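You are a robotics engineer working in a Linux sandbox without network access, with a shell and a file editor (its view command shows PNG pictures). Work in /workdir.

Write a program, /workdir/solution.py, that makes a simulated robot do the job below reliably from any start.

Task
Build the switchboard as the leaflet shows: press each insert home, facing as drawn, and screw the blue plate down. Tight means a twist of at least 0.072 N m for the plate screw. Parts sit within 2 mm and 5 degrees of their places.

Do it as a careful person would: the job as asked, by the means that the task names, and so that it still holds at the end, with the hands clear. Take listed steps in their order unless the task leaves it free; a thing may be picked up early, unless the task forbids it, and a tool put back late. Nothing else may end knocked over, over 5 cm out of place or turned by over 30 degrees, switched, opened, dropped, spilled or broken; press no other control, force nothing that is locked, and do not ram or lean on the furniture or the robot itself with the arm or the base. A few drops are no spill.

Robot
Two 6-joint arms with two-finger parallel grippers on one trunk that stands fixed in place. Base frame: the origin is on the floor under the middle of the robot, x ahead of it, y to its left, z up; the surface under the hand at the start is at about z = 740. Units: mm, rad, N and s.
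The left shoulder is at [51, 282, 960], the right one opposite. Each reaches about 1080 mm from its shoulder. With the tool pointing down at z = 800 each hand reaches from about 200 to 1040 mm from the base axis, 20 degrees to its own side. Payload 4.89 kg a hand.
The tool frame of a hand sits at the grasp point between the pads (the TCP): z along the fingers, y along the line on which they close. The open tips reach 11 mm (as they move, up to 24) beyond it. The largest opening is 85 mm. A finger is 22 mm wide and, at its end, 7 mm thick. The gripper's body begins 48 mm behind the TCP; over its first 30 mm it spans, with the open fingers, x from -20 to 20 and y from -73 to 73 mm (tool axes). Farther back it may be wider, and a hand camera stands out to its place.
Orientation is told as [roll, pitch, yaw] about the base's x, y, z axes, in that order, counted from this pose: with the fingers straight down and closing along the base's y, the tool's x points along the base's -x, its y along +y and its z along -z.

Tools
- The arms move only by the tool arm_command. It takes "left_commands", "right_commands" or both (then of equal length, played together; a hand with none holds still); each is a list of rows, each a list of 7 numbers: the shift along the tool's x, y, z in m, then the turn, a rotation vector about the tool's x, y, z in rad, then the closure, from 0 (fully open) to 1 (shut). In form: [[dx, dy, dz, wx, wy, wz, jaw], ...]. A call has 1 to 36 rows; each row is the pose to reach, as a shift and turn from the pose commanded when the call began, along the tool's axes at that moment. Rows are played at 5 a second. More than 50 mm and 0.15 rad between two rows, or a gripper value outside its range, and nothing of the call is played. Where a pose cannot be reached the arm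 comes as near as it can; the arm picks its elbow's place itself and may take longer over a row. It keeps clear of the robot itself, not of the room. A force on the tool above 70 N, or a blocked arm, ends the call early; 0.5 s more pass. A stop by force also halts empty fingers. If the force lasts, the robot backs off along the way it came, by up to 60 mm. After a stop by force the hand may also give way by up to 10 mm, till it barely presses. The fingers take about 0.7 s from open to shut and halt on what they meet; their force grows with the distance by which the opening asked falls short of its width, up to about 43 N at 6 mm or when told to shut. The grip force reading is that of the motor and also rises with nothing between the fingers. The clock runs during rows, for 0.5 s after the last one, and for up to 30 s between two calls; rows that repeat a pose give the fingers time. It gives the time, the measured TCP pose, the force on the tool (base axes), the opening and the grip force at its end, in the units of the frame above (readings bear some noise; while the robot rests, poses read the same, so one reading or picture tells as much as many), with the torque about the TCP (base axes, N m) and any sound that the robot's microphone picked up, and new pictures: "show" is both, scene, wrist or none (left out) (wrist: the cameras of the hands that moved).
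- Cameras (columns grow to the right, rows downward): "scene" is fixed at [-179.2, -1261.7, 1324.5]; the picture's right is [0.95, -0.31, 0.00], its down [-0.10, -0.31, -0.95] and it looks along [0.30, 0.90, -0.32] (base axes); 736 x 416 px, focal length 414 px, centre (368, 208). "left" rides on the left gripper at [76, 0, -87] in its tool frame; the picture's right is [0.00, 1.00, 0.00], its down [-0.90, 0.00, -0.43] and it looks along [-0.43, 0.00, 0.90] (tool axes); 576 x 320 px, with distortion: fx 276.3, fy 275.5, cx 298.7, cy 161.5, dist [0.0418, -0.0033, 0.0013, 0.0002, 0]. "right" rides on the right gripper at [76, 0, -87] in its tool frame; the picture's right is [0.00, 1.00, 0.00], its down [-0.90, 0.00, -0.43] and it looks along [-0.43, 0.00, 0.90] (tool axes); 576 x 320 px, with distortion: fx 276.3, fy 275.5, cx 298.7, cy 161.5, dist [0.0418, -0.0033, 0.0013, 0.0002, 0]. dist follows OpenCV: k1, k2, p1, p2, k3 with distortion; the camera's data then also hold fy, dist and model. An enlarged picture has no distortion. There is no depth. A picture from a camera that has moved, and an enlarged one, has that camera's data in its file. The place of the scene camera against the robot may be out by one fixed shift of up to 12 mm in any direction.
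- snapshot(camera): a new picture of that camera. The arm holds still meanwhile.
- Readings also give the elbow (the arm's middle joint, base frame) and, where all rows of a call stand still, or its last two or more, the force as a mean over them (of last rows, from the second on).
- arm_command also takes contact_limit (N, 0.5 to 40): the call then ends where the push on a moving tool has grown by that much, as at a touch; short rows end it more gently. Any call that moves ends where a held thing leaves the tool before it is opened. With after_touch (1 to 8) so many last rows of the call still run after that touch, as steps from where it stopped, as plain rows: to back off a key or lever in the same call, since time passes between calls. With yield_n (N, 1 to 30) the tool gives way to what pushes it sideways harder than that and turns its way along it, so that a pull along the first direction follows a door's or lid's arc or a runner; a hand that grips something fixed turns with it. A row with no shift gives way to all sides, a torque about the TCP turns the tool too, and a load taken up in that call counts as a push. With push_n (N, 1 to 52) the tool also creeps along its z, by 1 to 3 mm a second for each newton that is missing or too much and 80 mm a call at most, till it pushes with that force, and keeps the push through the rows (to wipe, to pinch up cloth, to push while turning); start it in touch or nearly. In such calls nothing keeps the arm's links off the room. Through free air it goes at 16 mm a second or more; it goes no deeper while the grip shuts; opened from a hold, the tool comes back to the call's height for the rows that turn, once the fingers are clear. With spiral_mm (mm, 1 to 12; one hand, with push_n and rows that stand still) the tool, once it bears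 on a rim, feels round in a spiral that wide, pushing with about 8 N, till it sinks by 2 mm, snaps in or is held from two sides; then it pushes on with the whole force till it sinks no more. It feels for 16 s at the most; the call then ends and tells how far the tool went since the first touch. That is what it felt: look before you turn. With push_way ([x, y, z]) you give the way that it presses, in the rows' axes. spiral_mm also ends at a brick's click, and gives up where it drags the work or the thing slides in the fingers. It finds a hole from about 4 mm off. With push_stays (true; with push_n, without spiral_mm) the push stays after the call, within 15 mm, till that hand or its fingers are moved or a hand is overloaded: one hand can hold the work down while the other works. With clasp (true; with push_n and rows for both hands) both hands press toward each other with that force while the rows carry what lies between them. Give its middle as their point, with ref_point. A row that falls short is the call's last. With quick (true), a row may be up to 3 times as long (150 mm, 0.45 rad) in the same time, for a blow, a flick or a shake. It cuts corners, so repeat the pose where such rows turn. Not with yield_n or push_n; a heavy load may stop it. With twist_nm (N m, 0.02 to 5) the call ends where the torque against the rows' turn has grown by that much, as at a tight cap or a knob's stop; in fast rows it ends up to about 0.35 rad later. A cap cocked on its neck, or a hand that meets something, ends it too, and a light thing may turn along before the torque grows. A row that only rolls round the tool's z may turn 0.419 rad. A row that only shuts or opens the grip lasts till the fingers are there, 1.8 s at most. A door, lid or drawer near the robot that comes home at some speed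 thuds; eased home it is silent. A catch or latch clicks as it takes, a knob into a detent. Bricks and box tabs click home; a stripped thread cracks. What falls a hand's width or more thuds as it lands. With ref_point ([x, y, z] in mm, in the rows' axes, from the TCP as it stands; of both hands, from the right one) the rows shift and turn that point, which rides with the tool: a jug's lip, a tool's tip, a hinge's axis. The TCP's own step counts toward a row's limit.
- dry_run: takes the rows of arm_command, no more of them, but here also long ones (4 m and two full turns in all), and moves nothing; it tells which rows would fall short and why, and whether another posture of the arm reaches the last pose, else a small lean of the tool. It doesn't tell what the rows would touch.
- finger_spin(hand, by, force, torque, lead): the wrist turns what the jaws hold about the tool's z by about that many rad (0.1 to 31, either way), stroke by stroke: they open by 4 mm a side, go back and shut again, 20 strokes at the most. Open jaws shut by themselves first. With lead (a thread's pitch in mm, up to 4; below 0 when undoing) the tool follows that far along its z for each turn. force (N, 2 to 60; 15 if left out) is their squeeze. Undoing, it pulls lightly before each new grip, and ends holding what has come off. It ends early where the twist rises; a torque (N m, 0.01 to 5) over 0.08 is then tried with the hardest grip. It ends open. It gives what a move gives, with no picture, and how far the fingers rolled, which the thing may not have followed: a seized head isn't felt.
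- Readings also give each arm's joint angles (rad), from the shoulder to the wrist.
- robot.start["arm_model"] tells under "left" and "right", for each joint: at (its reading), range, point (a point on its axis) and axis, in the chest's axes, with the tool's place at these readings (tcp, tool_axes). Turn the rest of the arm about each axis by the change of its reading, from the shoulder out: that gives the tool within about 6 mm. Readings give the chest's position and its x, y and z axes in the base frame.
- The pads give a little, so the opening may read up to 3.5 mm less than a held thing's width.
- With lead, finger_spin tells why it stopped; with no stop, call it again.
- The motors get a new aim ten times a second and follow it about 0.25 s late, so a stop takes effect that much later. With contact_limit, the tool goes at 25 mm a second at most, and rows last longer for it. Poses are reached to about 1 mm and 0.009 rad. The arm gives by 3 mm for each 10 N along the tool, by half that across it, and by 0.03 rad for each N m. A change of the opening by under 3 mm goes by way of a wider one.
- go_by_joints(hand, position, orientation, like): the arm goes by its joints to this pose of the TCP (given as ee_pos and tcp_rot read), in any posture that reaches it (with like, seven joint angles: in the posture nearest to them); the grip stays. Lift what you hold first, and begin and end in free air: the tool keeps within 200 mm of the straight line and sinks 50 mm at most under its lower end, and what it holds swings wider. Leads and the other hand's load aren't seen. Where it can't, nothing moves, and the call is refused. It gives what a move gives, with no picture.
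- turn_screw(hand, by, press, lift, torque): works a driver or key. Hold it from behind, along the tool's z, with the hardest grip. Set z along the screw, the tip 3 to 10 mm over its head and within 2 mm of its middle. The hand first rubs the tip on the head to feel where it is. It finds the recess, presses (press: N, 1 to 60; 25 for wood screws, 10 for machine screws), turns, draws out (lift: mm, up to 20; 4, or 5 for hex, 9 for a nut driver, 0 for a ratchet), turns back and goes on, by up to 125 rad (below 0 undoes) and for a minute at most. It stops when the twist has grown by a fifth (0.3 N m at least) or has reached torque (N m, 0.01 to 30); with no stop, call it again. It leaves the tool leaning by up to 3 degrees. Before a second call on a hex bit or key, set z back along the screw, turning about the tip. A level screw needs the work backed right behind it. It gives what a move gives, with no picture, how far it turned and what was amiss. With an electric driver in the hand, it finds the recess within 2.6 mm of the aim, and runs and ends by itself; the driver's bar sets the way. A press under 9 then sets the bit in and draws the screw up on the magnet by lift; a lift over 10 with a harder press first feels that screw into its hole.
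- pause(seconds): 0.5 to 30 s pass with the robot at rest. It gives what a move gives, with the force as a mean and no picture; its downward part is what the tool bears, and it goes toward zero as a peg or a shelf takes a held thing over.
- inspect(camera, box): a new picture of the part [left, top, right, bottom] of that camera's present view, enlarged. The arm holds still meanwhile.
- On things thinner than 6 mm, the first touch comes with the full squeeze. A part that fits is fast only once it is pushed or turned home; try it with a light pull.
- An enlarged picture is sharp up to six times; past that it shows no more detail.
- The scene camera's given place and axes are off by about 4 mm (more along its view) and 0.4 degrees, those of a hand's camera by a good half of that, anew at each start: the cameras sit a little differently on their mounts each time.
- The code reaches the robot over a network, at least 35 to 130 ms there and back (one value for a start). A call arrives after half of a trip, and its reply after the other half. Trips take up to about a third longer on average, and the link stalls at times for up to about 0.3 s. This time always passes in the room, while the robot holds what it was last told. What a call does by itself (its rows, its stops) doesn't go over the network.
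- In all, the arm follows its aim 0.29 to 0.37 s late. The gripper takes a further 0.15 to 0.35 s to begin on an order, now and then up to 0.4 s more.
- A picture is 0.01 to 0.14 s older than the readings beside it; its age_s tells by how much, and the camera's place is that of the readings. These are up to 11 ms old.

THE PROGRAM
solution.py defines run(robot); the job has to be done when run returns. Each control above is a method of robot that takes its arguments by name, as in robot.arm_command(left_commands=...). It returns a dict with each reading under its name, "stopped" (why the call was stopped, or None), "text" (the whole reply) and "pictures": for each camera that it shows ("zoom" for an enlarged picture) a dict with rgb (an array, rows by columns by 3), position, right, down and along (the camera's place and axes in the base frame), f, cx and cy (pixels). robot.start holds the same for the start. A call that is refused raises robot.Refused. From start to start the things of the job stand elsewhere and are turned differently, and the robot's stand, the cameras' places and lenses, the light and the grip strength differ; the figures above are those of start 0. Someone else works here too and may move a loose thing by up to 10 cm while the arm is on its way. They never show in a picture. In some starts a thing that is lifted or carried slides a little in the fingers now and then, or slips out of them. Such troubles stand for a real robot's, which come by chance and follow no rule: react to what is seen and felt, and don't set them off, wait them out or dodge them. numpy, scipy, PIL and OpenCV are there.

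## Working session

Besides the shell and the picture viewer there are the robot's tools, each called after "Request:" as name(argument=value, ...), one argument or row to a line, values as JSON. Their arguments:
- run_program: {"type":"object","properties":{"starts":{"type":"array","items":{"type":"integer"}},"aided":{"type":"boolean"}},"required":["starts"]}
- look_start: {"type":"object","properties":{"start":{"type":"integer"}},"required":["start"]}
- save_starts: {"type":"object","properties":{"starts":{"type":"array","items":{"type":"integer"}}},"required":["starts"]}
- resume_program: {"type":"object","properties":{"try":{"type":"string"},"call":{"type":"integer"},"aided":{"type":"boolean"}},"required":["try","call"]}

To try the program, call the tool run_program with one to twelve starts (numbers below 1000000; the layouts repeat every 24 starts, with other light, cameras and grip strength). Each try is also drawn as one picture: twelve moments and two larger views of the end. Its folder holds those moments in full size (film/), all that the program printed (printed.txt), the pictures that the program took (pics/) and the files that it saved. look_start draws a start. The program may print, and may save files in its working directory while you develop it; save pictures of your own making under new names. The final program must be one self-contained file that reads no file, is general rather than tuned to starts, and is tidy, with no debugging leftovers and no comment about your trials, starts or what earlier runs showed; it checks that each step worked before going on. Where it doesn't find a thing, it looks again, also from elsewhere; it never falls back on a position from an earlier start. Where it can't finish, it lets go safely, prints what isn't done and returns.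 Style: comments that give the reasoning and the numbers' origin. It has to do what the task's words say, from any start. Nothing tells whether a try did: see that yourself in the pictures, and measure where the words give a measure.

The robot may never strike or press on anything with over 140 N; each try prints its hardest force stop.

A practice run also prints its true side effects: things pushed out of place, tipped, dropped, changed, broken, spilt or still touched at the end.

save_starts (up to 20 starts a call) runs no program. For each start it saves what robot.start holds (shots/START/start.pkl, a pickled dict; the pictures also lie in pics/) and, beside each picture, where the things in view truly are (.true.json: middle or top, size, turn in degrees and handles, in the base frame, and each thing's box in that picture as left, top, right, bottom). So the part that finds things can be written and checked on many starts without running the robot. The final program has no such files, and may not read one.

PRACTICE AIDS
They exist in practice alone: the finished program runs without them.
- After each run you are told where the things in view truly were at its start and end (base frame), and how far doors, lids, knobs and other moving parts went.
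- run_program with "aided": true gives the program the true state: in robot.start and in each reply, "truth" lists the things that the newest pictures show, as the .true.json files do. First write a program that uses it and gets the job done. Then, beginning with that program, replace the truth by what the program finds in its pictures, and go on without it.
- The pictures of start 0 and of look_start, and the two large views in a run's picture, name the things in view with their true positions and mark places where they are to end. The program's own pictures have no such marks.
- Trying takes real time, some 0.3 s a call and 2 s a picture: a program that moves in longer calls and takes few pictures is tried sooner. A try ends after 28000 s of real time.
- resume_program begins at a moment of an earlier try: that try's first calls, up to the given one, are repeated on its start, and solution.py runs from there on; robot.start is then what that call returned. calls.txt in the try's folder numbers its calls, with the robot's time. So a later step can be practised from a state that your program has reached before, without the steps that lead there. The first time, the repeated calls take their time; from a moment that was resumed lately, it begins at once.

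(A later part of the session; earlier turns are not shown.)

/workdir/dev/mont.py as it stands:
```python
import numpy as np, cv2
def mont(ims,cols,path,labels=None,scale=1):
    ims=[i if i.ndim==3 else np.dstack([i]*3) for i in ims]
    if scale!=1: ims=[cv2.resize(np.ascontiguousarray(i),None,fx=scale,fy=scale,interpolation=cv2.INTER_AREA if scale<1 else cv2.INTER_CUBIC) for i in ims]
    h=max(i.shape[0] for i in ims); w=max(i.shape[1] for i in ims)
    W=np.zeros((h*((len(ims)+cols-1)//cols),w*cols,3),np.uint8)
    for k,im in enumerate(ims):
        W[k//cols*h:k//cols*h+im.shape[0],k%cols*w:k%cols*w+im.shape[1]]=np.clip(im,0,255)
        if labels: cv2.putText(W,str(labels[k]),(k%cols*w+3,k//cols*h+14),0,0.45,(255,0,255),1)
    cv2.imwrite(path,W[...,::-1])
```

```bash
cd /workdir; cat src/42_place.py src/45_plan.py
```

```text
# ------------------------------------------------------------------- looking and getting about

class Thing:
    """A loose thing.  While its place is not known, pose tells where to look first."""

    def __init__(self, shape, pose, known=True):
        self.shape, self.pose, self.known = shape, pose, known


class Workplace:
    """What is known of the bench, and how the arms get about and look there."""

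    SURE, LIKELY, FAINT = 0.65, 0.45, 0.3       # grades; wrong shapes seldom get over 0.4
    HEADROOM = 10.0                             # kept between a travelling hand and all else

    def __init__(self, robot):
        self.arms = Arm(robot, "right"), Arm(robot, "left")
        self.busy = self.arms[0]                # one arm works at a time, the other is parked
        self.bench = Bench()
        self.chance = np.random.default_rng(0)
        self.base = None                        # the base's pose
        self.fitted = []                        # shapes with their seats in the base's frame
        self.loose = []

    def board(self):
        if self.base is None:
            return []
        return [(BASE, self.base)] + [(shape, self.base @ seat) for shape, seat in self.fitted]

    def scene(self, without=None):
        return self.board() + [(thing.shape, thing.pose) for thing in self.loose
                               if thing.known and thing is not without]

    # ---- getting about

    def skyline(self):
        """The height to keep over, 12 mm wide of things; a stray insert may stand anywhere."""
        heights = np.maximum(self.bench.heights(self.scene()), self.bench.clutter)
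        return self.bench.grown(np.maximum(heights, TABLE + REGULATOR.size[2]), 12) + self.HEADROOM

    def sunk(self, points, layer):
        """How far the points lie under a layer of heights, at the most."""
        return float((self.bench.under(layer, points) - points[:, 2]).max())

    def route(self, arm, goal):
        """Goes up, over what is in the way, and down.  Under the skyline it feels its way."""
        skyline, goal = self.skyline(), arm.drawn_in(goal)
        poses, lifts = [arm.pose, *arm.path(arm.pose, goal, 30.0)], []
        for pose in poses:
            points = arm.body(pose, max(arm.opening, arm.asked))
            if arm.load:
                points = np.vstack([points, carry(pose @ arm.held, arm.load.shape.points)])
            lifts.append(max(0.0, self.sunk(points, skyline)))
        levels = np.array([pose[2, 3] for pose in poses]) + lifts
        levels = np.minimum(np.maximum.accumulate(levels),
                            np.maximum.accumulate(levels[::-1])[::-1])
        poses = [arm.drawn_in(shift(z=level - pose[2, 3]) @ pose)
                 for pose, level in zip(poses, levels)]
        # The arm lags and would cut the first corner, so it waits there for two rows.
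        arm.move(*poses[:1] * (2 if lifts[0] else 0), *poses, stride=40.0, rest=2)
        if lifts[-1] > self.HEADROOM / 2:
            arm.creep(goal)
        elif lifts[-1]:
            arm.move(goal)

    def park(self, arm):
        if gap(arm.pose, arm.parked)[0] > 30:
            self.route(arm, arm.parked)

    def travel(self, arm, goal):
        self.park(self.arms[arm is self.arms[0]])
        self.busy = arm
        self.route(arm, goal)

    def nearest(self, point):
        """The arm to look at a point with: the one at work, unless it is a long way for it."""
        return min(self.arms, key=lambda arm: max(norm((point - arm.foot)[:2]), 900)
                   - 40 * (arm is self.busy))

    # ---- looking

    def views_of(self, arm, point, sights, box=None):
        """Pictures of a point.  A sight is the turn from the arm's bearing, slant and distance.

        A sight that is out of reach or too near to something is swung toward the arm.
        """
        skyline, views, outward = self.skyline(), [], arm.bearing(point)
        if not arm.load:
            arm.asked = 85.0                    # wide open, the fingers leave the middle free
        for angle, slant, distance in sights:
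            for swing in np.arange(0, 1, 0.08):
                pose = (shift(*point) @ leaning(swing * heading(outward)) @ shift(*-point)
                        @ arm.aim(point, outward + angle, slant, distance))
                if arm.reaches(pose, 10) and self.sunk(arm.body(pose, 85), skyline) <= 0:
                    self.travel(arm, pose)
                    views.append(arm.look(box, 20))
                    break
        return views

    def overview(self, arm, x, y, distance):
        point = np.array([x, y, TABLE])
        return self.views_of(arm, point, [(-arm.bearing(point), 0.2, distance)])

    def board_shape(self):
        """The base with all that is in it, as one shape."""
        board = Shape("board", BASE.size)
        for shape, seat in (BASE, np.eye(4)), *self.fitted:
            board.merge(shape, seat[:3, 3])
        return board

    def track_board(self, views, reach=6.0):
        """Each push shifts the board a little, so its pose is taken anew.  Tells if it shows."""
        board, others = self.board_shape(), self.scene()[len(self.board()):]
        pose = sweep(views, board, self.base, reach, reach / 80, others)
        pose, grade = fit(views, board, pose, (3, 3, 0.7, 0, 0, 0.03), others=others)
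        if grade > self.LIKELY:
            self.base = pose
        return grade > self.LIKELY

    def find_board(self, arm):
        """Looks for the board from high up, from one place after the other."""
        board = self.board_shape()
        for y, x in itertools.product((-100, -400, 200, -650, 450), (760, 1000, 520)):
            for view in self.overview(arm, x, y, 450):
                places = scan([Evidence(view, [])], board, shift(z=TABLE),
                              np.array([x - 250, y - 350]), np.array([x + 300, y + 350]), 8)
                found = [recognise([view], board, pose, [], 12) for pose, _ in places]
                pose, grade = max(found, key=lambda result: result[1], default=(None, 0))
                if grade > self.SURE:
                    self.base = pose
                    return
        raise Trouble("the wooden base was not found")

    def measure(self, thing):
        """Looks at a thing from close by; from all round unless it stands upright."""
        shape, pose = thing.shape, thing.pose
        upright = is_level(shape, pose) and tilt_of(pose) < 0.1
        sights = [(angle, 0.35 if upright else 0.5, max(190, 1.1 * shape.size.max()))
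                  for angle in ((-0.8, 0.8) if upright else (-2.3, -0.8, 0.8, 2.3))]
        point = middle(shape, pose)
        views = self.views_of(self.nearest(point), point, sights, corners(shape, pose))
        if not views:
            return 0.0
        thing.pose, grade = recognise(views, shape, pose, self.scene(thing), 7)
        return grade * self.is_vacant(thing)

    def is_vacant(self, thing):
        """Whether the thing, less a skin of 3 mm, is clear of the bench and of known things."""
        core = []
        for low, high in thing.shape.boxes():
            if high[2] - low[2] > 1:
                skin = np.minimum(3, (high - low) / 2)
                core += itertools.product(*np.linspace(low + skin, high - skin, 3).T)
        core = carry(thing.pose, core)
        for shape, pose in self.scene(thing):
            points, boxes = carry(inverse(pose), core)[:, None], shape.boxes()
            if ((points > boxes[:, 0]) & (points < boxes[:, 1])).all(2).any():
                return False
        return core[:, 2].min() > TABLE - 1.5

    def guesses(self, views, shape, point):
        """Poses near a point where the views may show a shape, lying anyhow; the best first."""
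        scene, low, high = self.scene(), point[:2] - 150, point[:2] + 150
        evidence = [Evidence(view, scene) for view in views]
        poses = [pose for way in resting(shape)
                 for pose, _ in scan(evidence, shape, shift(z=TABLE) @ way, low, high, 2,
                                     lambda spots: self.bench.under(self.bench.open, spots))]
        # It may also lean on other things or lie on the board, where something odd shows.
        spots = grid_of(low, high, 3.0, TABLE)
        spots[..., 2] = self.bench.under(self.bench.grown(self.bench.heights(scene), 4), spots)
        odd, free = np.array([item.read(item.odd, spots + UP * shape.size.min() / 2)
                              for item in evidence]).transpose(1, 0, 2, 3)
        spots = spots[((odd * free).sum(0) > 0.5 * free.sum(0) + 0.1)
                      & (self.bench.under(self.bench.bare, spots) > 0)]
        if len(spots):
            poses += breed(evidence, shape, spots, self.chance)
        found = [recognise(views, shape, pose, scene, 4) for pose in poses]
        found = [(pose, grade) for pose, grade in found
                 if grade > self.FAINT and self.is_vacant(Thing(shape, pose))]
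        if not found:
            return []
        gain = gains(evidence, shape, np.array([pose for pose, _ in found]))
        # Edges and colours count alike; a level pose is likelier than a tilted one.
        worth = [grade + 0.7 * share + 0.1 * is_level(shape, pose)
                 for (pose, grade), share in zip(found, gain / abs(gain).max())]
        return [found[k][0] for k in np.argsort(worth)[::-1] if gain[k] > 0]

    def seek(self, thing):
        """Looks for a thing where it was last, then farther and farther round."""
        shape, last = thing.shape, middle(thing.shape, thing.pose) * [1, 1, 0] + TABLE * UP
        points = grid_of(last[:2] - 880, last[:2] + 880, 220, TABLE).reshape(-1, 3)
        near_bare = self.bench.grown(self.bench.bare * (self.bench.clutter <= TABLE), 80)
        points = [point for point in points if self.bench.under(near_bare, point)]
        for point in [last] + sorted(points, key=lambda point: norm(point - last))[:20]:
            first = self.chance.uniform(-0.5, 0.5)
            views = self.views_of(self.nearest(point), point + 15 * UP,
                                  [(first + angle, 0.35, 290) for angle in (-1.9, 0, 1.9)])
            if not views:
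                continue
            self.track_board(views)
            best, tried = (self.LIKELY, None), []
            for pose in self.guesses(views, shape, point):
                if len(tried) < 3 and best[0] < self.SURE and all(
                        gap(pose, other)[0] > 4 for other in tried):
                    tried.append(pose)
                    guess = Thing(shape, pose)
                    best = max(best, (self.measure(guess), guess.pose), key=lambda pair: pair[0])
            if best[1] is not None:
                thing.pose, thing.known = best[1], True
                return
        raise Trouble("it was not found on the bench")

    # ---- the first look round

    def calibrate(self, arm):
        """Five views of the base tell where the camera sits, and where this arm has the base."""
        sights = (0, 0.1, 240), (0, 0.55, 200), (1.5, 0.3, 270), (2.6, 0.15, 230), (-1.5, 0.3, 270)
        for _ in range(3):
            views = self.views_of(arm, carry(self.base, [0, 0, RIM]), sights,
                                  corners(BASE, self.base))
            if len(views) > 2:
                pose, grade = recognise(views, BASE, arm.calibrate(views, self.base), [], 1)
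                if grade > self.SURE:
                    if arm is self.arms[0]:
                        self.base = on_table(*pose[:2, 3], yaw_of(pose))
                    arm.agree(pose[:3, 3], self.base[:3, 3])
                    return
            arm.fix = np.eye(4)
            self.find_board(arm)
        raise Trouble(f"the {arm.side} camera got no good views of the base")

    def survey(self):
        """Finds the board, maps the bench round it, and finds the loose things."""
        self.find_board(self.arms[0])
        views = []
        # A view from 400 mm holds 300 by 500 mm sharply enough; eight of them overlap well.
        for arm, rows in zip(self.arms, ((-20, -270), (230, 480))):
            self.calibrate(arm)
            for x, y in (-110, rows[0]), (170, rows[0]), (170, rows[1]), (-110, rows[1]):
                views += self.overview(arm, *self.base[:2, 3] + (x, y), 400)
        wanted = collections.Counter([PLATE] + [shape for shape, _ in INSERTS] + [SCREW] * 4)
        low, high = self.base[:2, 3] - (300, 480), self.base[:2, 3] + (400, 620)
        for kinds in [shape for shape in wanted if shape is not SCREW], [SCREW]:
            evidence = [Evidence(view, self.scene()) for view in views]
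            allowed = self.bench.open & (self.bench.grown(self.bench.heights(self.scene()), 10)
                                         <= TABLE)
            guesses = []
            for shape in kinds:
                for pose, likeness in scan(evidence, shape, shift(z=TABLE), low, high,
                                           2 * wanted[shape] + 4,
                                           lambda spots: self.bench.under(allowed, spots)):
                    pose, grade = recognise(views, shape, pose, self.scene(), 4)
                    guesses.append((grade + likeness, grade, Thing(shape, pose)))
            guesses.sort(key=lambda guess: -guess[0])
            # What is plain from afar is taken at once.  The rest, and the screws, which are a
            # few pixels wide from there, get a close look once the map tells the way.
            for close in False, True:
                for _, grade, thing in guesses:
                    if wanted[thing.shape] and self.is_vacant(thing) and thing not in self.loose:
                        if (self.measure(thing) > self.LIKELY if close and grade > self.FAINT
                                else grade > self.SURE and thing.shape is not SCREW):
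                            self.loose.append(thing)
                            wanted[thing.shape] -= 1
                self.learn(views)
        self.loose += [Thing(shape, self.base, False) for shape in wanted.elements()]

    def learn(self, views):
        scene = self.scene()
        self.bench.learn([Evidence(view, scene) for view in views], scene)


# ------------------------------------------------------------------------------------- grasps

Grasp = collections.namedtuple("Grasp", "tool width toll")     # tool: in the thing's own frame
Plan = collections.namedtuple("Plan", "cost arm thing pose grasp seat spot")

PAD = 11.0                                      # half a finger's width
PLAY = 8.0                                      # the fingers come in this much wider than a thing
# Width between the pads and height of the finger tips on a thing that is put in place.  The
# tips then stay 2.5 mm over the base's rim, the fuse base and the plate; on a screw they reach
# 2.5 mm under its head, from where it cannot be squeezed out.
GRIPS = collections.defaultdict(lambda: (WIDE, RIM - FLOOR + 2.5), {
    BRIDGE: (31.8, CAP - FUSE_FLOOR + 3.5), PLATE: (RIB, SHEET + 2.5), SCREW: (9.0, SHANK - 2.5)})


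def grasp_at(frame, lean, side, width, depth=0.0, aside=0.0, toll=0.0):
    """A grasp that closes along the frame's y and leans about it, the tips depth past its origin."""
    return Grasp(frame @ turn(y=lean) @ shift(x=aside) @ turn(z=side) @ DOWN
                 @ shift(z=depth - tip_depth(width)), width, toll)


@functools.lru_cache(None)
def final_grasps(shape):
    """Grasps that fit in the board.  Leaning gives 4 mm more reach for each degree."""
    width, low = GRIPS[shape]
    grasps = []
    for lean, side in itertools.product(np.arange(-3, 4) / 10, (0, math.pi)):
        # A screw's flat head is taken near the lower corner of a leaning pad.
        aside = np.clip(-40 * lean, -8, 8) if shape is SCREW else 0.0
        frame = shift(x=aside, z=low + PAD * abs(math.sin(lean)))
        grasps.append(grasp_at(frame, lean, side, width))
    return grasps


@functools.lru_cache(None)
def other_grasps(shape):
    """Grasps from any side, to fetch a thing nearer or to stand it up."""
    if shape is PLATE:
        return []
    if shape is SCREW:                          # a lying head, by the pad's corner at the bench
        return [grasp_at(shift(z=SHANK + 1.75), lean, side, 9.0, 2.5, math.copysign(9.5, lean))
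                for lean in (-0.6, -0.45, 0.45, 0.6) for side in (0, math.pi)]
    grasps = []
    for across, lean in itertools.product((np.eye(4), turn(z=math.pi / 2), turn(x=math.pi / 2)),
                                          np.arange(36) * math.pi / 18):
        length, width, height = shape.size @ abs(across[:3, :3])
        skin = 0.5 / max(abs(math.sin(lean)) / length, abs(math.cos(lean)) / height)
        grasps += [grasp_at(shift(z=shape.size[2] / 2) @ across, lean, side, width, depth,
                            toll=0.03 * (5 - depth))
                   for side in (0, math.pi) for depth in (5, 0, 7 - skin)]
    return grasps


def guises(shape, pose):
    """The poses that cannot be told from this one."""
    count = 24 if shape is SCREW else shape.facings
    return [pose @ turn(z=2 * math.pi * k / count) for k in range(count)]


def facings(shape, seat, grasp, slack):
    """The ways in which a thing that is held so may sit in its seat."""
    if shape is not SCREW:
        return guises(shape, seat)
    # The nearest insert's corner is 13.7 and 9.7 mm from a hole.  Upright fingers clear it when
    # they close across that line; leaning ones when they point outward.
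    outward = math.atan2(math.copysign(9.7, seat[1, 3]), math.copysign(13.7, seat[0, 3]))
    seats = []
    for pose in guises(shape, shift(*seat[:3, 3]) @ turn(z=outward)):
        tool = pose @ grasp.tool
        lean = lean_of(tool)
        if (lean @ heading(outward) > 0 if norm(lean) > 0.01
                else abs(tool[:2, 1] @ heading(outward)) < slack):
            seats.append(pose)
    return seats


class Planner(Workplace):
    """Chooses arm and grasp.  Costs are such that setting a thing down on the way counts 2."""

    RELAY = 2.0
    UPRIGHTING = 7.0                            # a relay with the hand leaning far, both ways

    def hazards(self, thing=None):
        """Layers of heights, with the cost of each mm that the hand would sink into them."""
        layers = [(0.1, self.bench.clutter)]    # only guessed
        if thing:
            heights = self.bench.heights(self.scene(thing))
            layers += [(3.0, heights), (0.03, self.bench.grown(heights, 4))]
        return layers

    def strain(self, arm, tool, grasp, hazards):
        """The cost of having the hand at a pose."""
        lean = norm(lean_of(tool))
        if lean > 1.0 or abs(tool[2, 1]) > 0.6 or not arm.reaches(tool):
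            return math.inf
        spare, _, roll, _ = arm.posture(shift(z=50) @ tool)
        points = arm.body(tool, grasp.width + PLAY)
        return (2 * lean + 3 * abs(tool[2, 1]) + 0.1 * abs(roll) + 0.2 * max(0, 4 - spare)
                + sum(rate * max(0, self.sunk(points, layer)) for rate, layer in hazards))

    def endings(self, shape, seats, swings=(0.0,), slack=0.3):
        """For each arm and final grasp, the cheapest seat; the hand must be able to swing there."""
        hazards, plans = self.hazards(), []
        for arm, grasp in itertools.product(self.arms, final_grasps(shape)):
            options = [Plan(max(self.strain(arm, self.base @ pose @ turn(z=swing) @ grasp.tool,
                                            grasp, hazards) for swing in swings),
                            arm, None, None, grasp, pose, None)
                       for seat in seats for pose in facings(shape, seat, grasp, slack)]
            plans.append(min(options, key=lambda plan: plan.cost))
        plans.sort(key=lambda plan: plan.cost + 0.15 * (plan.arm is not self.busy))
        if plans[0].cost == math.inf:
            raise Trouble("no arm reaches its place")
        return plans

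    def spots_for(self, thing, finisher):
        """Free places for a thing with their costs: near, roomy and in the finisher's reach."""
        spots, room = self.bench.free_spots(self.scene(thing), norm(thing.shape.size[:2]) / 2 + 10)

        def distance(point):
            return np.linalg.norm((spots - point)[:, :2], axis=1)

        costs = (0.001 * (distance(thing.pose[:3, 3]) + distance(self.base[:3, 3]))
                 + 0.02 * np.maximum(distance(finisher.foot) - 870, 0)
                 + 0.02 * np.maximum(norm(thing.shape.size[:2]) / 2 + 45 - room, 0))
        return [(costs[k], spots[k]) for k in np.argsort(costs)]

    def resting_place(self, arm, shape, grasp, spots, hazards):
        """The cheapest pose in which the hand can leave a thing on the bench, and its cost."""
        ways = [(self.UPRIGHTING * round(1 - way[2, 2]), way @ turn(z=half))
                for way in resting(shape) for half in (0, math.pi)[:1 + (abs(way[2, 2]) < 0.5)]]
        spots = [(cost, spot) for cost, spot in spots if norm((spot - arm.foot)[:2]) < 940][:8]
        best = math.inf, None
        for toll, way in ways:
            tool = way @ grasp.tool
            for (cost, spot), yaw in itertools.product(spots, np.arange(12) * math.pi / 6):
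                if cost + toll + 2 * norm(lean_of(tool)) < best[0] and tool[2, 2] < -0.5:
                    place = shift(*spot) @ turn(z=yaw)
                    total = cost + toll + self.strain(arm, place @ tool, grasp, hazards)
                    best = min(best, (total, place @ way), key=lambda pair: pair[0])
        return best

    def plan(self, shape, seats, whim):
        """The cheapest next move for a thing of that shape: to a seat, or to a better place.

        whim varies the costs, so that a move that has failed is not simply repeated.
        """
        endings = self.endings(shape, seats)
        best = Plan(math.inf, *[None] * 6)
        things = {thing: self.hazards(thing) for thing in self.loose if thing.shape is shape}

        def picks(thing, arm, grasp):
            toll = grasp.toll + 0.3 * (arm is not self.busy) + whim * self.chance.random()
            return min((Plan(toll + self.strain(arm, pose @ grasp.tool, grasp, things[thing]),
                             arm, thing, pose, grasp, None, None)
                        for pose in guises(shape, thing.pose)), key=lambda plan: plan.cost)

        for thing, ending in itertools.product(things, endings):
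            if ending.cost < best.cost:
                plan = picks(thing, ending.arm, ending.grasp)
                if plan.cost + ending.cost < best.cost:
                    best = plan._replace(cost=plan.cost + ending.cost, seat=ending.seat)
        rest = self.RELAY + endings[0].cost
        for thing in things if rest < best.cost else []:
            spots = self.spots_for(thing, endings[0].arm)
            for plan in sorted((picks(thing, arm, grasp) for arm in self.arms
                                for grasp in final_grasps(shape) + other_grasps(shape)),
                               key=lambda plan: plan.cost):
                if plan.cost + rest < best.cost:
                    cost, spot = self.resting_place(plan.arm, shape, plan.grasp, spots,
                                                    things[thing])
                    if plan.cost + rest + cost < best.cost:
                        best = plan._replace(cost=plan.cost + rest + cost, spot=spot)
        if best.arm is None:
            raise Trouble("no arm can get at it")
        return best
```

```bash
cd /workdir; cat src/50_job.py; cat dev/wrap.py
```

```text
# ------------------------------------------------------------------------------------ the job

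STARTED = 4.3                                   # a screw's head stands this high as its thread takes
PITCH = 0.8                                     # of an M5 thread
TWIST = 0.1                                     # N m: the 0.072 asked, and twice the reading's noise
STROKE = 0.6                                    # the fingers turn a head this far to either side


class Job(Planner):
    """The steps of the leaflet."""

    TRIES = 12                                  # for each part; a relay uses one up, too

    def __init__(self, robot):
        super().__init__(robot)
        self.tight = set()

    # ---- taking and leaving

    def pick(self, plan):
        """Takes a thing.  It may have been moved, so it is looked at all the way down."""
        arm, thing, grasp = plan.arm, plan.thing, plan.grasp
        shape, others, thing.pose = thing.shape, self.scene(thing), plan.pose
        arm.asked = grasp.width + PLAY
        self.travel(arm, thing.pose @ grasp.tool @ shift(z=-75))
        pose, grade = recognise([arm.look(corners(shape, thing.pose), 15)], shape, thing.pose,
                                others, 8)
        if grade > self.LIKELY:
            thing.pose = pose
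        elif self.measure(thing) < self.LIKELY:
            thing.known = False
            raise Trouble("it is not where it was seen")
        distance, angle = gap(thing.pose, plan.pose)
        if distance > 10 or angle > 0.3:
            raise Trouble("it lies otherwise than it seemed from afar")
        arm.asked = grasp.width + PLAY
        self.travel(arm, thing.pose @ grasp.tool @ shift(z=-45))

        thing.known = False                     # from here on, a failure leaves its place in doubt
        arm.creep(thing.pose @ grasp.tool @ shift(z=-1))
        arm.servo(thing.pose @ grasp.tool, 0.6, 0.02)
        if self.follow(arm, thing, others) < self.FAINT:
            raise Trouble("it is not between the fingers")
        arm.servo(thing.pose @ grasp.tool, 1.0, 0.04)
        arm.grip(0)
        if not grasp.width - 4.5 < arm.opening < grasp.width + 3:
            closed = arm.opening
            arm.grip(max(closed, grasp.width) + PLAY)
            raise Trouble(f"the fingers closed to {closed:.0f} mm, not {grasp.width:.0f}")
        # Closing has lined it up with the pads; the picture tells the rest.
        off = inverse(thing.pose @ grasp.tool) @ arm.pose
        thing.pose = arm.pose @ shift(-off[0, 3], 0, -off[2, 3]) @ inverse(grasp.tool)
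        self.follow(arm, thing, others, (0.5, 0.5, 0.05, 0, 0, 0.02 * (shape is not SCREW)))
        arm.load, arm.held, arm.width = thing, inverse(arm.pose) @ thing.pose, grasp.width
        if not self.comes_up(arm):
            arm.release(PLAY)
            raise Trouble("it does not come up")

    def follow(self, arm, thing, others, freedom=None):
        """Fits a thing at the fingers anew.  Gives the grade."""
        view = arm.look(corners(thing.shape, thing.pose))
        pose, grade = fit([view], thing.shape, thing.pose,
                          freedom or leeway(thing.shape, thing.pose), others=others)
        if grade > self.FAINT:
            thing.pose = pose
        return grade

    def comes_up(self, arm):
        """A light pull: 4 N is more than any loose part weighs, and less than the board."""
        arm.play(arm.path(arm.pose, shift(z=12) @ arm.pose, 4.0), contact_limit=4.0)
        return not arm.stopped

    def check_hold(self, arm):
        """A carried thing may have slid down between the pads, or swung about their axis."""
        shape, pose = arm.load.shape, arm.load.pose
        view = arm.look(corners(shape, pose), 10)
        across = np.cross(arm.pose[:3, 1], UP)
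        axes = np.array([across, np.cross(UP, across), UP]).T

        def fitted(*freedom):
            return max((fit([view], shape, shift(z=-drop) @ pose, freedom, (3, 1.5, 0.6),
                            self.scene(), axes) for drop in (0, 4)), key=lambda result: result[1])

        if shape is PLATE:
            seen, grade = fitted(1, 1, 3, 0.02, 0.05, 0.02)
        else:
            # One view tells a small thing's tilt only to 0.1 rad and its slide to 1.5 mm, so a
            # tilt has to fit clearly better, and a lesser slide is not believed.
            seen, grade = fitted(0.05, 0.05, 3, 0, 0, 0)
            swung, better = fitted(0.05, 0.3, 3, 0, 0.1, 0)
            if better > grade + 0.15 and gap(swung, pose)[1] > 0.1:
                seen, grade = swung, better
            elif gap(seen, pose)[0] < 1.5:
                return
        if grade > self.LIKELY:
            arm.held, arm.load.pose = inverse(arm.pose) @ seen, seen
            if gap(seen, pose)[1] > 0.2:
                raise Trouble("it has swung in the fingers")

    def bear(self, arm, force, **options):
        """Goes down till the push is borne and the hand sinks no more."""
        for _ in range(5):
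            height = arm.pose[2, 3]
            arm.push(force, 10, **options)
            if arm.force[2] > force / 2 and height - arm.pose[2, 3] < 1:
                return
        raise Trouble("nothing bears it")

    def set_down(self, arm, pose):
        thing = arm.load
        self.travel(arm, shift(z=55) @ pose @ inverse(arm.held))
        self.check_hold(arm)
        arm.creep(shift(z=4) @ pose @ inverse(arm.held))
        arm.servo(shift(z=3) @ pose @ inverse(arm.held), 2, 0.05)
        self.bear(arm, 3)
        arm.release(PLAY)
        arm.move(arm.pose @ shift(z=-30), stride=6.0)
        thing.pose, thing.known = shift(*(thing.pose - pose)[:2, 3]) @ pose, True

    def recover(self):
        """After a failure: leaves what is held on a free place, and gets the hand clear."""
        arm = self.busy
        for _ in range(3):
            try:
                if arm.load:
                    grasp = Grasp(inverse(arm.held), arm.width, 0.0)
                    spot = self.resting_place(arm, arm.load.shape, grasp,
                                              self.spots_for(arm.load, arm),
                                              self.hazards(arm.load))[1]
                    if spot is None:
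                        break
                    self.set_down(arm, spot)
                arm.rise(40)
                return
            except Trouble as trouble:
                print(f"While getting clear: {trouble}")
        if arm.load:                            # no free place could be had: where it is, then
            arm.push(3, 36)
            arm.release(PLAY)
        arm.rise(40)

    # ---- putting in place

    def over(self, arm, seat, height):
        """The tool's pose that has the load that high over its seat."""
        return shift(z=height) @ self.base @ seat @ inverse(arm.held)

    def height_over(self, arm, seat):
        return arm.pose[2, 3] - self.over(arm, seat, 0)[2, 3]

    def bring(self, arm, seat, height):
        """Carries the load over its seat, and looks at both from there.  Gives the view."""
        for _ in range(3):
            self.travel(arm, self.over(arm, seat, height))
            self.check_hold(arm)
            view = arm.look()
            if self.track_board([view]):
                return view
            if not self.track_board([view], 25):
                self.find_board(arm)
        raise Trouble("the board does not show under the hand")

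    def snaps(self, arm, seat):
        """Presses the load home.  Its catch takes about 10 N and is heard; failing that, a light
        pull tells.  Giving way sideways lets the bay's walls centre it; where it stands on top
        of them, 10 mm up, it feels round for the bay."""
        for attempt, force in enumerate((12, 12, 20)):
            if attempt and self.height_over(arm, seat) > 6:
                arm.push(12, 6, spiral_mm=3)
            else:
                arm.push(force, 12, yield_n=2)
            if "snap" in arm.text:
                return True
        arm.move(shift(z=0.3 * arm.force[2]) @ arm.pose)
        return not self.comes_up(arm)

    def press_in(self, arm, seat):
        for _ in range(3):
            # From 50 mm it clears all that is in the base; from 14 mm its foot is 3 mm over the
            # bay's walls.
            first = self.bring(arm, seat, 50)
            arm.move(self.over(arm, seat, 45))
            arm.creep(self.over(arm, seat, 18))
            self.track_board([first, arm.look()], 2)
            arm.move(self.over(arm, seat, 14), stride=3.0)
            arm.servo(self.over(arm, seat, 14), 0.5, 0.008)
            if self.snaps(arm, seat):
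                arm.release(6)
                return
            arm.rise(30)
        raise Trouble("it does not snap in")

    def lay_plate(self, arm, seat):
        """Its windows have 0.9 mm of play round the inserts, which stand up to 22 mm over it."""
        for _ in range(4):
            first = self.bring(arm, seat, 45)
            arm.move(self.over(arm, seat, 35))
            arm.creep(self.over(arm, seat, 25))
            self.track_board([first, arm.look()], 2)
            arm.servo(self.over(arm, seat, 24), 0.4, 0.004, 8)
            arm.play(arm.path(arm.pose, self.over(arm, seat, 13), 4.0), contact_limit=3.0)
            if not arm.stopped:
                arm.servo(self.over(arm, seat, 13), 0.4, 0.004, 8)
            self.bear(arm, 6, yield_n=1)
            if self.height_over(arm, seat) > 6:
                arm.push(6, 6, spiral_mm=3)
            if self.height_over(arm, seat) < 3:
                arm.release(3.5)                # the inserts leave the fingers no more room
                return
            arm.rise(30)
        raise Trouble("it does not go down over the inserts")

    def start_screw(self, arm, seat):
        """Its tip goes 11.7 mm into the hole before the thread takes."""
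        for _ in range(3):
            self.bring(arm, seat, SHANK + 30)
            arm.move(self.over(arm, seat, SHANK + 24))
            arm.creep(self.over(arm, seat, SHANK + 3))
            arm.servo(self.over(arm, seat, SHANK + 2), 0.3, 0.05, 10)
            self.bear(arm, 3, yield_n=1)
            for _ in range(2):                  # on the plate's rim, then on the base's
                if self.height_over(arm, seat) > STARTED + 4:
                    arm.push(4, 6, spiral_mm=3)
            if abs(self.height_over(arm, seat) - STARTED) <= 4:
                arm.release(4)
                return
            arm.rise(30)
        raise Trouble("it does not find its hole")

    def install(self, shape, seats):
        """Gets a thing of that shape into one of the seats.  Gives the seat."""
        put = {PLATE: self.lay_plate, SCREW: self.start_screw}.get(shape, self.press_in)
        failures = 0
        for _ in range(self.TRIES):
            for thing in self.loose:
                if thing.shape is shape and not thing.known:
                    self.seek(thing)
            try:
                plan = self.plan(shape, seats, 0.3 * max(0, failures - 1))
                self.pick(plan)
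                if plan.seat is None:
                    self.set_down(plan.arm, plan.spot)
                    continue
                put(plan.arm, plan.seat)
            except Trouble as trouble:
                print(f"The {shape.name}: {trouble}; trying again.")
                failures += 1
                self.recover()
                continue
            self.loose.remove(plan.thing)
            self.fitted.append((shape, shift(z=STARTED * (shape is SCREW)) @ plan.seat))
            plan.arm.rise(30)
            return plan.seat
        raise Trouble(f"the {shape.name} could not be put in")

    # ---- tightening

    def strokes(self, arm, at, count, step):
        """Turns a head with the finger tips: shut, clockwise, open by 2 mm a side, back.

        Gives how far the last stroke got if the twist rose to TWIST, else None.
        """
        # Only a pure roll may be as long as 0.4 rad a row.
        longest = 0.4 if norm(lean_of(at(0))) < 0.01 else arm.SWING
        forth, back = (np.linspace(-STROKE, STROKE, math.ceil(2 * STROKE / size - 1e-6) + 1)
                       for size in (min(step, longest), longest))
        stroke = ([(angle, 0) for angle in [*forth, STROKE]]
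                  + [(angle, 13) for angle in [*back[::-1], -STROKE]])
        while count > 0:
            many = min(count, 35 // len(stroke))
            angles, openings = zip((-STROKE, 13), *stroke * many)
            arm.play([at(angle) for angle in angles], openings, twist_nm=TWIST)
            if arm.stopped:
                if "torque" not in arm.stopped:
                    raise Trouble(f"the turning was stopped ({arm.stopped})")
                gone = gap(arm.pose, at(-STROKE))[1]
                arm.grip(13)
                arm.move(at(-STROKE))
                return gone
            count -= many
        return None

    def tighten(self, index):
        """Runs a started screw down and tightens it.  The turning drags the board along a
        little, so the head is found anew every twelve strokes."""
        stalls, height = 0, STARTED
        for _ in range(15):
            seat = shift(z=-self.fitted[index][1][2, 3] + RIM + SHEET - SHANK) @ self.fitted[index][1]
            plan = self.endings(SCREW, [seat], (-STROKE - 0.1, 0, STROKE + 0.1), 0.01)[0]
            arm, axis, level = plan.arm, self.base @ plan.seat, 2.5

            def at(angle, lift=0.0):
                return shift(z=level + lift) @ axis @ turn(z=-angle) @ plan.grasp.tool

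            try:
                arm.asked = 24.0
                self.travel(arm, at(0, 32))
                view = arm.look()
                if not self.track_board([view]):
                    if not self.track_board([view], 25):
                        self.find_board(arm)
                    continue
                axis, views = self.base @ plan.seat, []
                for angle in STROKE, -STROKE:
                    arm.move(arm.drawn_in(at(angle, 25)), rest=2)
                    views.append(arm.look(corners(SCREW, axis), 8))
                others = [part for part in self.scene() if part[0] is not SCREW]
                head, grade = max((fit(views, SCREW, shift(z=guess) @ axis, (1, 1, 3, 0, 0, 0),
                                       others=others) for guess in (0.5, 2.5, STARTED)),
                                  key=lambda result: result[1])
                if grade > self.FAINT:
                    height = head[2, 3] - axis[2, 3]
                    axis = shift(*(head - axis)[:2, 3]) @ axis
                if stalls >= 3 and height < 1.2:
                    self.fitted[index] = SCREW, seat
                    self.tight.add(index)
                    return

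                # The seated head is only 3.5 mm high, so the plate's level is felt, and the
                # tips work 0.7 mm over it.
                arm.asked = 13.0
                arm.move(arm.drawn_in(at(0, 20)))
                arm.creep(at(0, 3))
                arm.servo(at(0, 2), 0.4, 0.05)
                self.bear(arm, 4)
                felt = arm.pose[2, 3] - at(0)[2, 3]
                if felt > 2.5:
                    raise Trouble(f"the finger tips bear {felt:.0f} mm over the plate")
                level += felt + 0.7
                arm.move(at(0))
                arm.move(at(-STROKE))
                # Fast strokes would swing the board round once the head seats, so the last
                # 0.7 mm go slowly.  It is tight when three strokes in a row stall.
                fast = min(12, round((height - 0.7) / PITCH * math.pi / STROKE))
                stalls = 0
                if fast > 2:
                    self.strokes(arm, at, fast, 0.4)
                    height -= fast * STROKE / math.pi * PITCH
                else:
                    for _ in range(12):
                        gone = self.strokes(arm, at, 1, 0.1)
                        stalls = 0 if gone is None else stalls + 1 if gone < STROKE else 1
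                        if stalls == 3:
                            break
                arm.move(at(0))
                arm.rise(25)
            except Trouble as trouble:
                print(f"Tightening a screw: {trouble}; trying again.")
                arm.grip(13)
                arm.rise(25)
        raise Trouble("a screw did not come tight")

    # ---- the whole

    def faults(self):
        """Looks at the board from three sides.  Gives the parts that do not show in their seats."""
        centre = carry(self.base, [0, 0, RIM])
        views = self.views_of(self.nearest(centre), centre,
                              [(angle, 0.35, 250) for angle in (-1.5, 0, 1.5)],
                              corners(BASE, self.base))
        self.track_board(views)
        parts, faults = self.board(), []
        for index, (shape, pose) in enumerate(parts[1:]):
            seen, grade = fit(views, shape, pose, (1, 1, 3, 0, 0, 0.03), (4, 2, 1),
                              parts[:index + 1] + parts[index + 2:])
            if shape is not SCREW and (grade < self.FAINT or gap(seen, pose)[0] > 2.5):
                faults.append(index)
        return faults

    def build(self):
        self.survey()
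        for shape, seat in INSERTS:
            self.install(shape, [seat])
        for index in self.faults():
            print(f"The {self.fitted[index][0].name} does not show as home.")
        self.install(PLATE, [shift(z=RIM)])
        # The plate has more play than the screws, so all four are started before any is tightened.
        seats = [shift(x, y, RIM + SHEET - SHANK) for x, y in HOLES]
        free = list(seats)
        while free:
            used = self.install(SCREW, free)
            free = [seat for seat in free if gap(seat, used)[0] > 1]
        for seat in seats:
            self.tighten(min(range(len(self.fitted)), key=lambda k: gap(self.fitted[k][1], seat)[0]))
        for index in self.faults():
            print(f"Not done: the {self.fitted[index][0].name} does not show as home.")


def run(robot):
    job = Job(robot)
    try:
        job.build()
    except Trouble as trouble:
        left = [thing.shape.name for thing in job.loose] if job.loose or job.fitted else ["all"]
        print(f"Stopped: {trouble}.  Not put in: {', '.join(left) or 'nothing'}.  "
              f"Screws tight: {len(job.tight)} of 4.")
    try:
        job.recover()
        for arm in job.arms:
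            job.park(arm)
    except Trouble as trouble:
        print(f"The hands are not parked: {trouble}.")


# ---- dev wrapper
import pickle, time, sys, contextlib, traceback
np.set_printoptions(suppress=True, precision=1, linewidth=250)
def P6(T): return np.r_[T[:3, 3], np.degrees(rotation_of(T))].round(1)
def PY(T): return '(%.1f %.1f %.1f y%.1f t%.1f)'%(*T[:3,3],math.degrees(yaw_of(T)),math.degrees(tilt_of(T)))
def PT(T): return '[%.1f %.1f %.1f y%.0f l%.2f]'%(*T[:3,3],math.degrees(yaw_of(T@DOWN)),norm(lean_of(T)))
ST=dict(depth=0,t=0,views=0,quiet=0,job=None,calls=0)
def show(x):
    if isinstance(x,Shape): return x.name
    if isinstance(x,Thing): return x.shape.name+PY(x.pose)
    if isinstance(x,Arm): return x.side
    if isinstance(x,Plan): return 'Plan(%.2f %s %s w%.0f %s %s)'%(x.cost,x.arm.side,show(x.thing),x.grasp.width,PT(x.pose@x.grasp.tool) if x.thing else '', 'seat'+PY(x.seat) if x.seat is not None else 'spot'+PY(x.spot))
    if isinstance(x,View): return 'v%d'%getattr(x,'n',-1)
    if isinstance(x,np.ndarray) and x.shape==(4,4): return PY(x)
    if isinstance(x,(float,np.floating)): return '%.2f'%x
    if isinstance(x,(list,tuple)): return '['+' '.join(show(i) for i in x[:6])+']' if not(x and isinstance(x[0],tuple) and isinstance(x[0][0],Shape)) else '..'
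    if callable(x): return ''
    return str(x)
def say(*a): print('%5.0f'%ST['t'],' '*ST['depth']+' '.join(map(str,a)),flush=True)
def trace(owner,name,head=True,after=None):
    f=getattr(owner,name)
    def g(self,*a,**k):
        if head: say('>',name,*map(show,a))
        ST['depth']+=1
        try: r=f(self,*a,**k)
        except Trouble as e:
            ST['depth']-=1; say('!',name,e); raise
        ST['depth']-=1
        if r is not None or not head or after: say('<',name,*([] if head else map(show,a)),'->',show(r),after(self,*a) if after else '')
        return r
    setattr(owner,name,g)
def armstate(a,*x): return '%s F%s w%.1f %s %s'%(PT(a.pose),a.force,a.opening,[l for l in a.text.split('\n') if l.startswith(('heard','the '))] or '',a.stopped[:70])
for n in 'find_board','seek','survey','pick','set_down','recover','press_in','lay_plate','start_screw','install','tighten','faults': trace(Job,n)
trace(Job,'calibrate',after=lambda s,a:(P6(a.fix),a.bias,PY(s.base)))
for n in 'measure','plan','guesses','comes_up','strokes','is_none':
    if hasattr(Job,n): trace(Job,n,False)
trace(Job,'track_board',False,lambda s,*a:PY(s.base))
trace(Job,'check_hold',False,lambda s,a:P6(a.held@DOWN))
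for n in ('push','grip'): trace(Arm,n,False,armstate)
trace(Arm,'servo',False,lambda a,g,*x:(a.pose-g)[:3,3])
_read=Arm.read
def read(self,reply): ST['t']=reply['t']; ST['calls']+=1; self.reply=reply; _read(self,reply)
Arm.read=read
_look=Arm.look
def look(self,*a,**k):
    v=_look(self,*a,**k); v.n=ST['views']; ST['views']+=1; j=ST['job']
    with open('views.pkl','ab') as f: pickle.dump(dict(n=v.n,jpg=cv2.imencode('.png',v.rgb.astype(np.uint8))[1],f=v.f,centre=v.centre,stated=v.stated,camera=v.camera,tool=v.tool,opening=self.opening,side=self.side,load=self.load and (self.load.shape.name,self.held),scene=[(s.name,p) for s,p in j.scene()],lost=[(t.shape.name,t.pose) for t in j.loose if not t.known]),f)
    return v
Arm.look=look
_fit=fit
def fit(views,shape,pose,*a,**k):
    r=_fit(views,shape,pose,*a,**k)
    if not ST['quiet']: say('  fit',show(views),shape.name,PY(r[0]),'d',(middle(shape,r[0])-middle(shape,pose)),'%.1f'%math.degrees(gap(r[0],pose)[1]),'g%.2f'%r[1])
    return r
_rec=recognise
def recognise(views,shape,pose,*a,**k):
    ST['quiet']+=1; r=_rec(views,shape,pose,*a,**k); ST['quiet']-=1
    if r[1]>0.3 or len(views)<5: say('  rec',show(views),shape.name,PY(r[0]),'d',(middle(shape,r[0])-middle(shape,pose)),'%.1f'%math.degrees(gap(r[0],pose)[1]),'g%.2f'%r[1])
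    return r
_init=Job.__init__
def init(self,robot): ST['job']=self; _init(self,robot)
Job.__init__=init
_learn=Job.learn
def learn(self,views):
    _learn(self,views); b=self.bench; np.savez_compressed('bench.npz',bare=b.bare,open=b.open,clutter=b.clutter)
Job.learn=learn
_run=run
def run(robot):
    t0=time.time(); real=sys.stdout; notes=[]
    class Tee:
        def __init__(s,f): s.f=f
        def write(s,x):
            s.f.write(x)
            if x[:1].isalpha(): notes.append(x[:90])
        def flush(s): s.f.flush()
    with open('out.txt','w') as f, contextlib.redirect_stdout(Tee(f)):
        try: _run(robot)
        except Exception: traceback.print_exc(file=f); notes.append(traceback.format_exc()[-300:])
    print('%.0fs real, %d calls, %d views'%(time.time()-t0,ST['calls'],ST['views']),*notes[:12],sep='\n')
```

```bash
cd /workdir; cat dev/xc.py; cat dev/xb.py; cat dev/fast.py; cat dev/v1.py; ls runs/024_start4 runs/024_start4/film; tail -12 runs/024_start4/calls.txt | cut -c1-400
```

```text
# ---- dev: look at the driver
def _build(self):
    arm = self.arms[0]; robot = arm.robot
    self.park(self.arms[1]); self.find_board(arm); self.calibrate(arm)
    def truth(): return [t for t in robot.snapshot(camera='right')['truth'] if 'driver' in t['name']]
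    for dy in -400, -500, -330:
        self.overview(arm, self.base[0, 3] - 40, self.base[1, 3] + dy, 330); D = truth()
        if D: break
    say('DRIVER', D, ST['views']); D = D[0]
    p = np.array(D['centre']); h = np.array(D['handles'][0]); u = (p - h) / norm(p - h); yaw = math.atan2(u[1], u[0]); side = np.cross(UP, u)
    box = lambda c, a, b: [c + i * a * u + j * b * side + k * b * UP for i in (-1, 1) for j in (-1, 1) for k in (-1, 1)]
    self.views_of(arm, p, [(1.57, 0.0, 200), (1.57, 0.8, 200), (-1.57, 0.8, 200)], box(p, 100, 5))
    tip = p + 98 * u
    self.views_of(arm, tip, [(1.57, 0.0, 170), (1.57, 0.8, 150), (-1.57, 0.8, 150)], box(tip, 1, 1))
    say('VIEWS', ST['views'])
    best = None
    for lean in 0.2, 0.4, 0.6, 0.8, 1.0, 1.1:
        for s in 0, math.pi:
            g = tool_pose(h - 10 * u + 6 * UP, yaw + s, lean * u[:2])
            back = inverse(arm.pose); step = back @ g
            r = robot.dry_run(right_commands=[[*map(float, step[:3, 3] / 1000), *map(float, rotation_of(step)), 0.0]])
            say('DRY', lean, s, arm.reaches(g), np.round(arm.posture(g)[:3], 2), arm.posture(g)[3][1], [l for l in r['text'].split('\n') if not l.startswith(('left', 'right_', 'chest', 't:'))][:2])
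            if not s and lean <= 0.8 and norm((arm.posture(g)[3][1] - arm.foot)[:2]) > 260: best = g, lean
    g, lean = best; arm.asked = 55; self.travel(arm, g @ shift(z=-60)); arm.creep(g); arm.look(); arm.grip(0); arm.grip(0); arm.look(); say('GRIP', lean, truth(), arm.reply['right_finger_force'])
    D0 = shift(*p) @ turn(z=yaw); held = inverse(arm.pose) @ D0
    arm.rise(80); arm.look(); say('LIFT', armstate(arm), arm.reply['right_ft_torque'], truth())
    up = shift(h[0] + 100, h[1], TABLE + 102 + 60) @ turn(z=yaw) @ turn(y=math.pi / 2) @ inverse(held)
    arm.rise(120); arm.move(up, rest=3); arm.look(); T = carry(arm.pose @ held, [[102, 0, 0]]); arm.look(T, 15); say('UP', armstate(arm), arm.reply['right_ft_torque'], truth(), T, ST['views'])
    arm.play(arm.path(arm.pose, shift(z=-70) @ arm.pose, 3), contact_limit=3); T = carry(arm.pose @ held, [[102, 0, 0]]); arm.look(T, 15); say('TOUCH', armstate(arm), T, truth())
    for f in 6, 12, 20:
        arm.push(f, 8); say('PUSH', arm.reply['right_ft_torque'], truth())
    arm.look(T, 15); arm.rise(60); arm.move(shift(z=150) @ g, shift(z=30) @ g); arm.creep(shift(z=2) @ g); self.bear(arm, 3); arm.grip(55); arm.move(arm.pose @ shift(z=-50), stride=10); say('END', truth())
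Job.build=_build

# ---- dev: top press experiment
def _build(self):
    self.park(self.arms[1]); fast_survey(self, 2)
    self.install(PLATE, [shift(z=RIM)])
    free = [shift(x, y, RIM + SHEET - SHANK) for x, y in HOLES]; used = []
    for _ in range(2):
        used.append(self.install(SCREW, free)); free = [s for s in free if gap(s, used[-1])[0] > 1]
    arm = self.arms[0]; robot = arm.robot
    tq = lambda: arm.reply[arm.side + '_ft_torque'][2]
    for seat, lean in zip(used, (0.0, 0.43)):
        S = dict(top=carry(self.base @ seat, [0, 0, SHANK + HEAD]), h=STARTED); out = arm.bearing(S['top']) - 0.15
        def at(angle, lift=0.0):
            return shift(*S['top'] + UP * (S['h'] + lift)) @ turn(z=out - angle) @ turn(y=-lean) @ shift(x=PAD * (lean > 0)) @ DOWN @ shift(z=-24)
        def truth():
            return [(t['centre'], t['yaw']) for t in robot.snapshot(camera=arm.side)['truth'] if t['name'] == 'plate screw' and norm(np.array(t['centre'][:2]) - S['top'][:2]) < 12]
        def centre():
            arm.asked = 30.0; self.travel(arm, at(0, 32)); self.track_board([arm.look()]); axis = self.base @ seat; views = []
            for angle in 0.6, -0.6:
                arm.move(at(angle, 25), rest=2); views.append(arm.look(corners(SCREW, axis), 8))
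            ST['quiet'] += 1
            head, grade = max((fit(views, SCREW, shift(z=g) @ axis, (1, 1, 3, 0, 0, 0), others=[p for p in self.scene() if p[0] is not SCREW]) for g in (0.5, 2.5, STARTED)), key=lambda r: r[1])
            ST['quiet'] -= 1
            S['top'][:2] = head[:2, 3]; S['h'] = head[2, 3] - axis[2, 3]
            say('HEAD lean', lean, round(S['h'], 1), round(grade, 2), PY(self.base), truth())
        down = lambda: list(map(float, -arm.pose[2, :3]))
        def land(angle, force, o):
            arm.asked = o; arm.move(at(angle, 6), rest=1); arm.servo(at(angle, 3), 0.3, 0.1); arm.play([arm.pose] * (8 if force < 20 else 14), push_n=force, push_way=down())
            return arm.pose[2, 3] - at(angle)[2, 3]
        def spin(by, step, force, **o):
            c = np.append(S['top'][:2], 0) if lean else arm.pose[:3, 3]; n = math.ceil(by / step - 1e-6); p = arm.pose
            arm.play([shift(*c) @ turn(z=-by * k / n) @ shift(*-c) @ p if lean else p @ turn(z=by * k / n) for k in range(1, n + 1)], push_n=force, push_way=down(), **o)
            return gap(p, arm.pose)[1]
        def off(): arm.play([shift(z=6 + 0.3 * max(0, arm.force[2])) @ arm.pose] * 2)
        centre(); R = 1.2 if lean else 1.5
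        for k in range(20):
            dz = land(-R, 8, 4); z = arm.pose[2, 3]; gone = spin(2 * R, 0.14 if lean else 0.35, 8, twist_nm=0.07)
            say('RUN', k, 'dz %.1f sank %.1f gone %.2f' % (dz, z - arm.pose[2, 3], gone), arm.force, tq(), arm.stopped[30:60]); S['h'] += dz; off()
            if k % 4 == 3: centre()
            if k > 8 and S['h'] < 1.0 and k % 4 == 3 and S['h'] < 0.9: break
        for k, (force, o) in enumerate([(15, 4), (15, 4), (30, 4), (30, 4), (45, 4), (45, 0), (45, 6), (52, 6), (52, 7.5)]):
            land(-1.0, force, o); row = [tq()]; F0 = arm.force.copy()
            for j in range(8): spin(0.25, 0.06, force); row.append(tq())
            arm.play([arm.pose] * 4, push_n=force, push_way=down()); st = tq(); F1 = arm.force.copy(); w = arm.opening
            off(); arm.asked = 30; arm.move(at(1.0, 20), rest=3)
            say('CURVE', force, o, row, 'still', st, F0, F1, 'w', w, truth())
            if k % 3 == 2: centre()
        res = []
        for tw in 0.08, 0.1, 0.12, 0.15, 0.2:
            land(-0.5, 45, 4); res.append('%.2f:%.2f' % (tw, spin(1.0, 0.06, 45, twist_nm=tw))); off()
        say('TRIAL', *res); centre(); arm.rise(30)
Job.build=_build

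# ---- dev: short survey (right arm; plate and screws only)
def fast_survey(self, n=4):
    arm = self.arms[0]; self.find_board(arm); self.calibrate(arm); views = []
    for x, y in (-110, -20), (170, -20), (170, -270), (-110, -270), (-110, 230), (150, 230):
        views += self.overview(arm, *self.base[:2, 3] + (x, y), 400)
    low, high = self.base[:2, 3] - (300, 480), self.base[:2, 3] + (300, 400)
    pose, _ = scan([Evidence(v, self.scene()) for v in views], PLATE, shift(z=TABLE), low, self.base[:2, 3] + (200, -100), 1)[0]
    self.loose.append(Thing(PLATE, recognise(views, PLATE, pose, self.scene(), 4)[0])); self.learn(views)
    allowed = self.bench.open & (self.bench.grown(self.bench.heights(self.scene()), 10) <= TABLE)
    G = []
    for pose, l in scan([Evidence(v, self.scene()) for v in views], SCREW, shift(z=TABLE), low, high, 10, lambda s: self.bench.under(allowed, s)):
        pose, g = recognise(views, SCREW, pose, self.scene(), 4); G.append((g + l, Thing(SCREW, pose)))
    for _, t in sorted(G, key=lambda g: -g[0]):
        if n and norm((t.pose[:3, 3] - arm.foot)[:2]) < 900 and self.measure(t) > 0.55: self.loose.append(t); n -= 1
    self.learn(views)
    self.arms[1].span = 1.0; self.park = lambda arm: Job.park(self, arm) if arm is self.arms[0] else None
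import sys; sys.path.insert(0,'dev')
from S import *
from mont import mont
# usage: v1.py folder out cols scale n...
V=load_run(sys.argv[1]); ns=[int(a) for a in sys.argv[5:]]
ims=[cv2.imdecode(V[n]['jpg'],1) for n in ns]
print([i.shape for i in ims])
mont(ims,int(sys.argv[3]),sys.argv[2],['v%d'%n for n in ns],float(sys.argv[4]))
runs/024_start4:
calls.txt
film
film.png
out.txt
pics
printed.txt
solution.py
views.pkl

runs/024_start4/film:
00_0s.png
01_5s.png
02_21s.png
03_30s.png
04_41s.png
05_48s.png
06_61s.png
07_72s.png
08_81s.png
09_87s.png
10_101s.png
11_101s.png
47 84.6 s inspect
48 86.6 s arm_command
49 87.9 s arm_command
50 88.0 s inspect
51 88.1 s snapshot
52 90.2 s arm_command
53 90.3 s inspect
54 90.5 s snapshot
55 93.0 s arm_command
56 95.5 s arm_command
57 97.0 s arm_command
58 100.6 s arm_command
```

```bash
cd /workdir; python3 dev/v1.py runs/024_start4 v/drv.png 3 0.7 7 8 9 10 11 12; ls runs/024_start4/*.png; cat runs/024_start4/printed.txt
```

```text
[(320, 576, 3), (320, 576, 3), (320, 576, 3), (320, 576, 3), (320, 576, 3), (320, 576, 3)]
runs/024_start4/film.png
80s real, 29 calls, 16 views
DRIVER [{'name': 'cross screwdriver', 'centre': [536.0, -466.0, 755.0], 'size': [204.0, 34
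VIEWS 13
DRY 0.2 0 True [572.7  -0.5   0.7] [ 337.5 -429.5  982.4] ['every row is in reach']
DRY 0.2 3.141592653589793 True [572.7  -0.5  -2.5] [ 337.5 -429.5  982.4] ['every row is i
DRY 0.4 0 True [618.3  -0.6   0.7] [ 299.5 -429.3  954.5] ['every row is in reach']
DRY 0.4 3.141592653589793 True [618.3  -0.6  -2.4] [ 299.5 -429.3  954.5] ['every row is i
DRY 0.6 0 True [653.8  -0.8   0.8] [ 267.3 -429.   920.4] ['every row is in reach']
DRY 0.6 3.141592653589793 True [653.8  -0.8  -2.4] [ 267.3 -429.   920.4] ['every row is i
DRY 0.8 0 True [670.8  -0.9   0.8] [ 241.8 -428.6  881. ] ["right hand would fall short: r
DRY 0.8 3.141592653589793 True [670.8  -0.9  -2.3] [ 241.8 -428.6  881. ] ["right hand wou
DRY 1.0 0 True [662.1  -1.    0.9] [ 223.6 -428.6  836.9] ["right hand would fall short: r
DRY 1.0 3.141592653589793 True [662.1  -1.   -2.3] [ 223.6 -428.6  836.9] ["right hand wou
```

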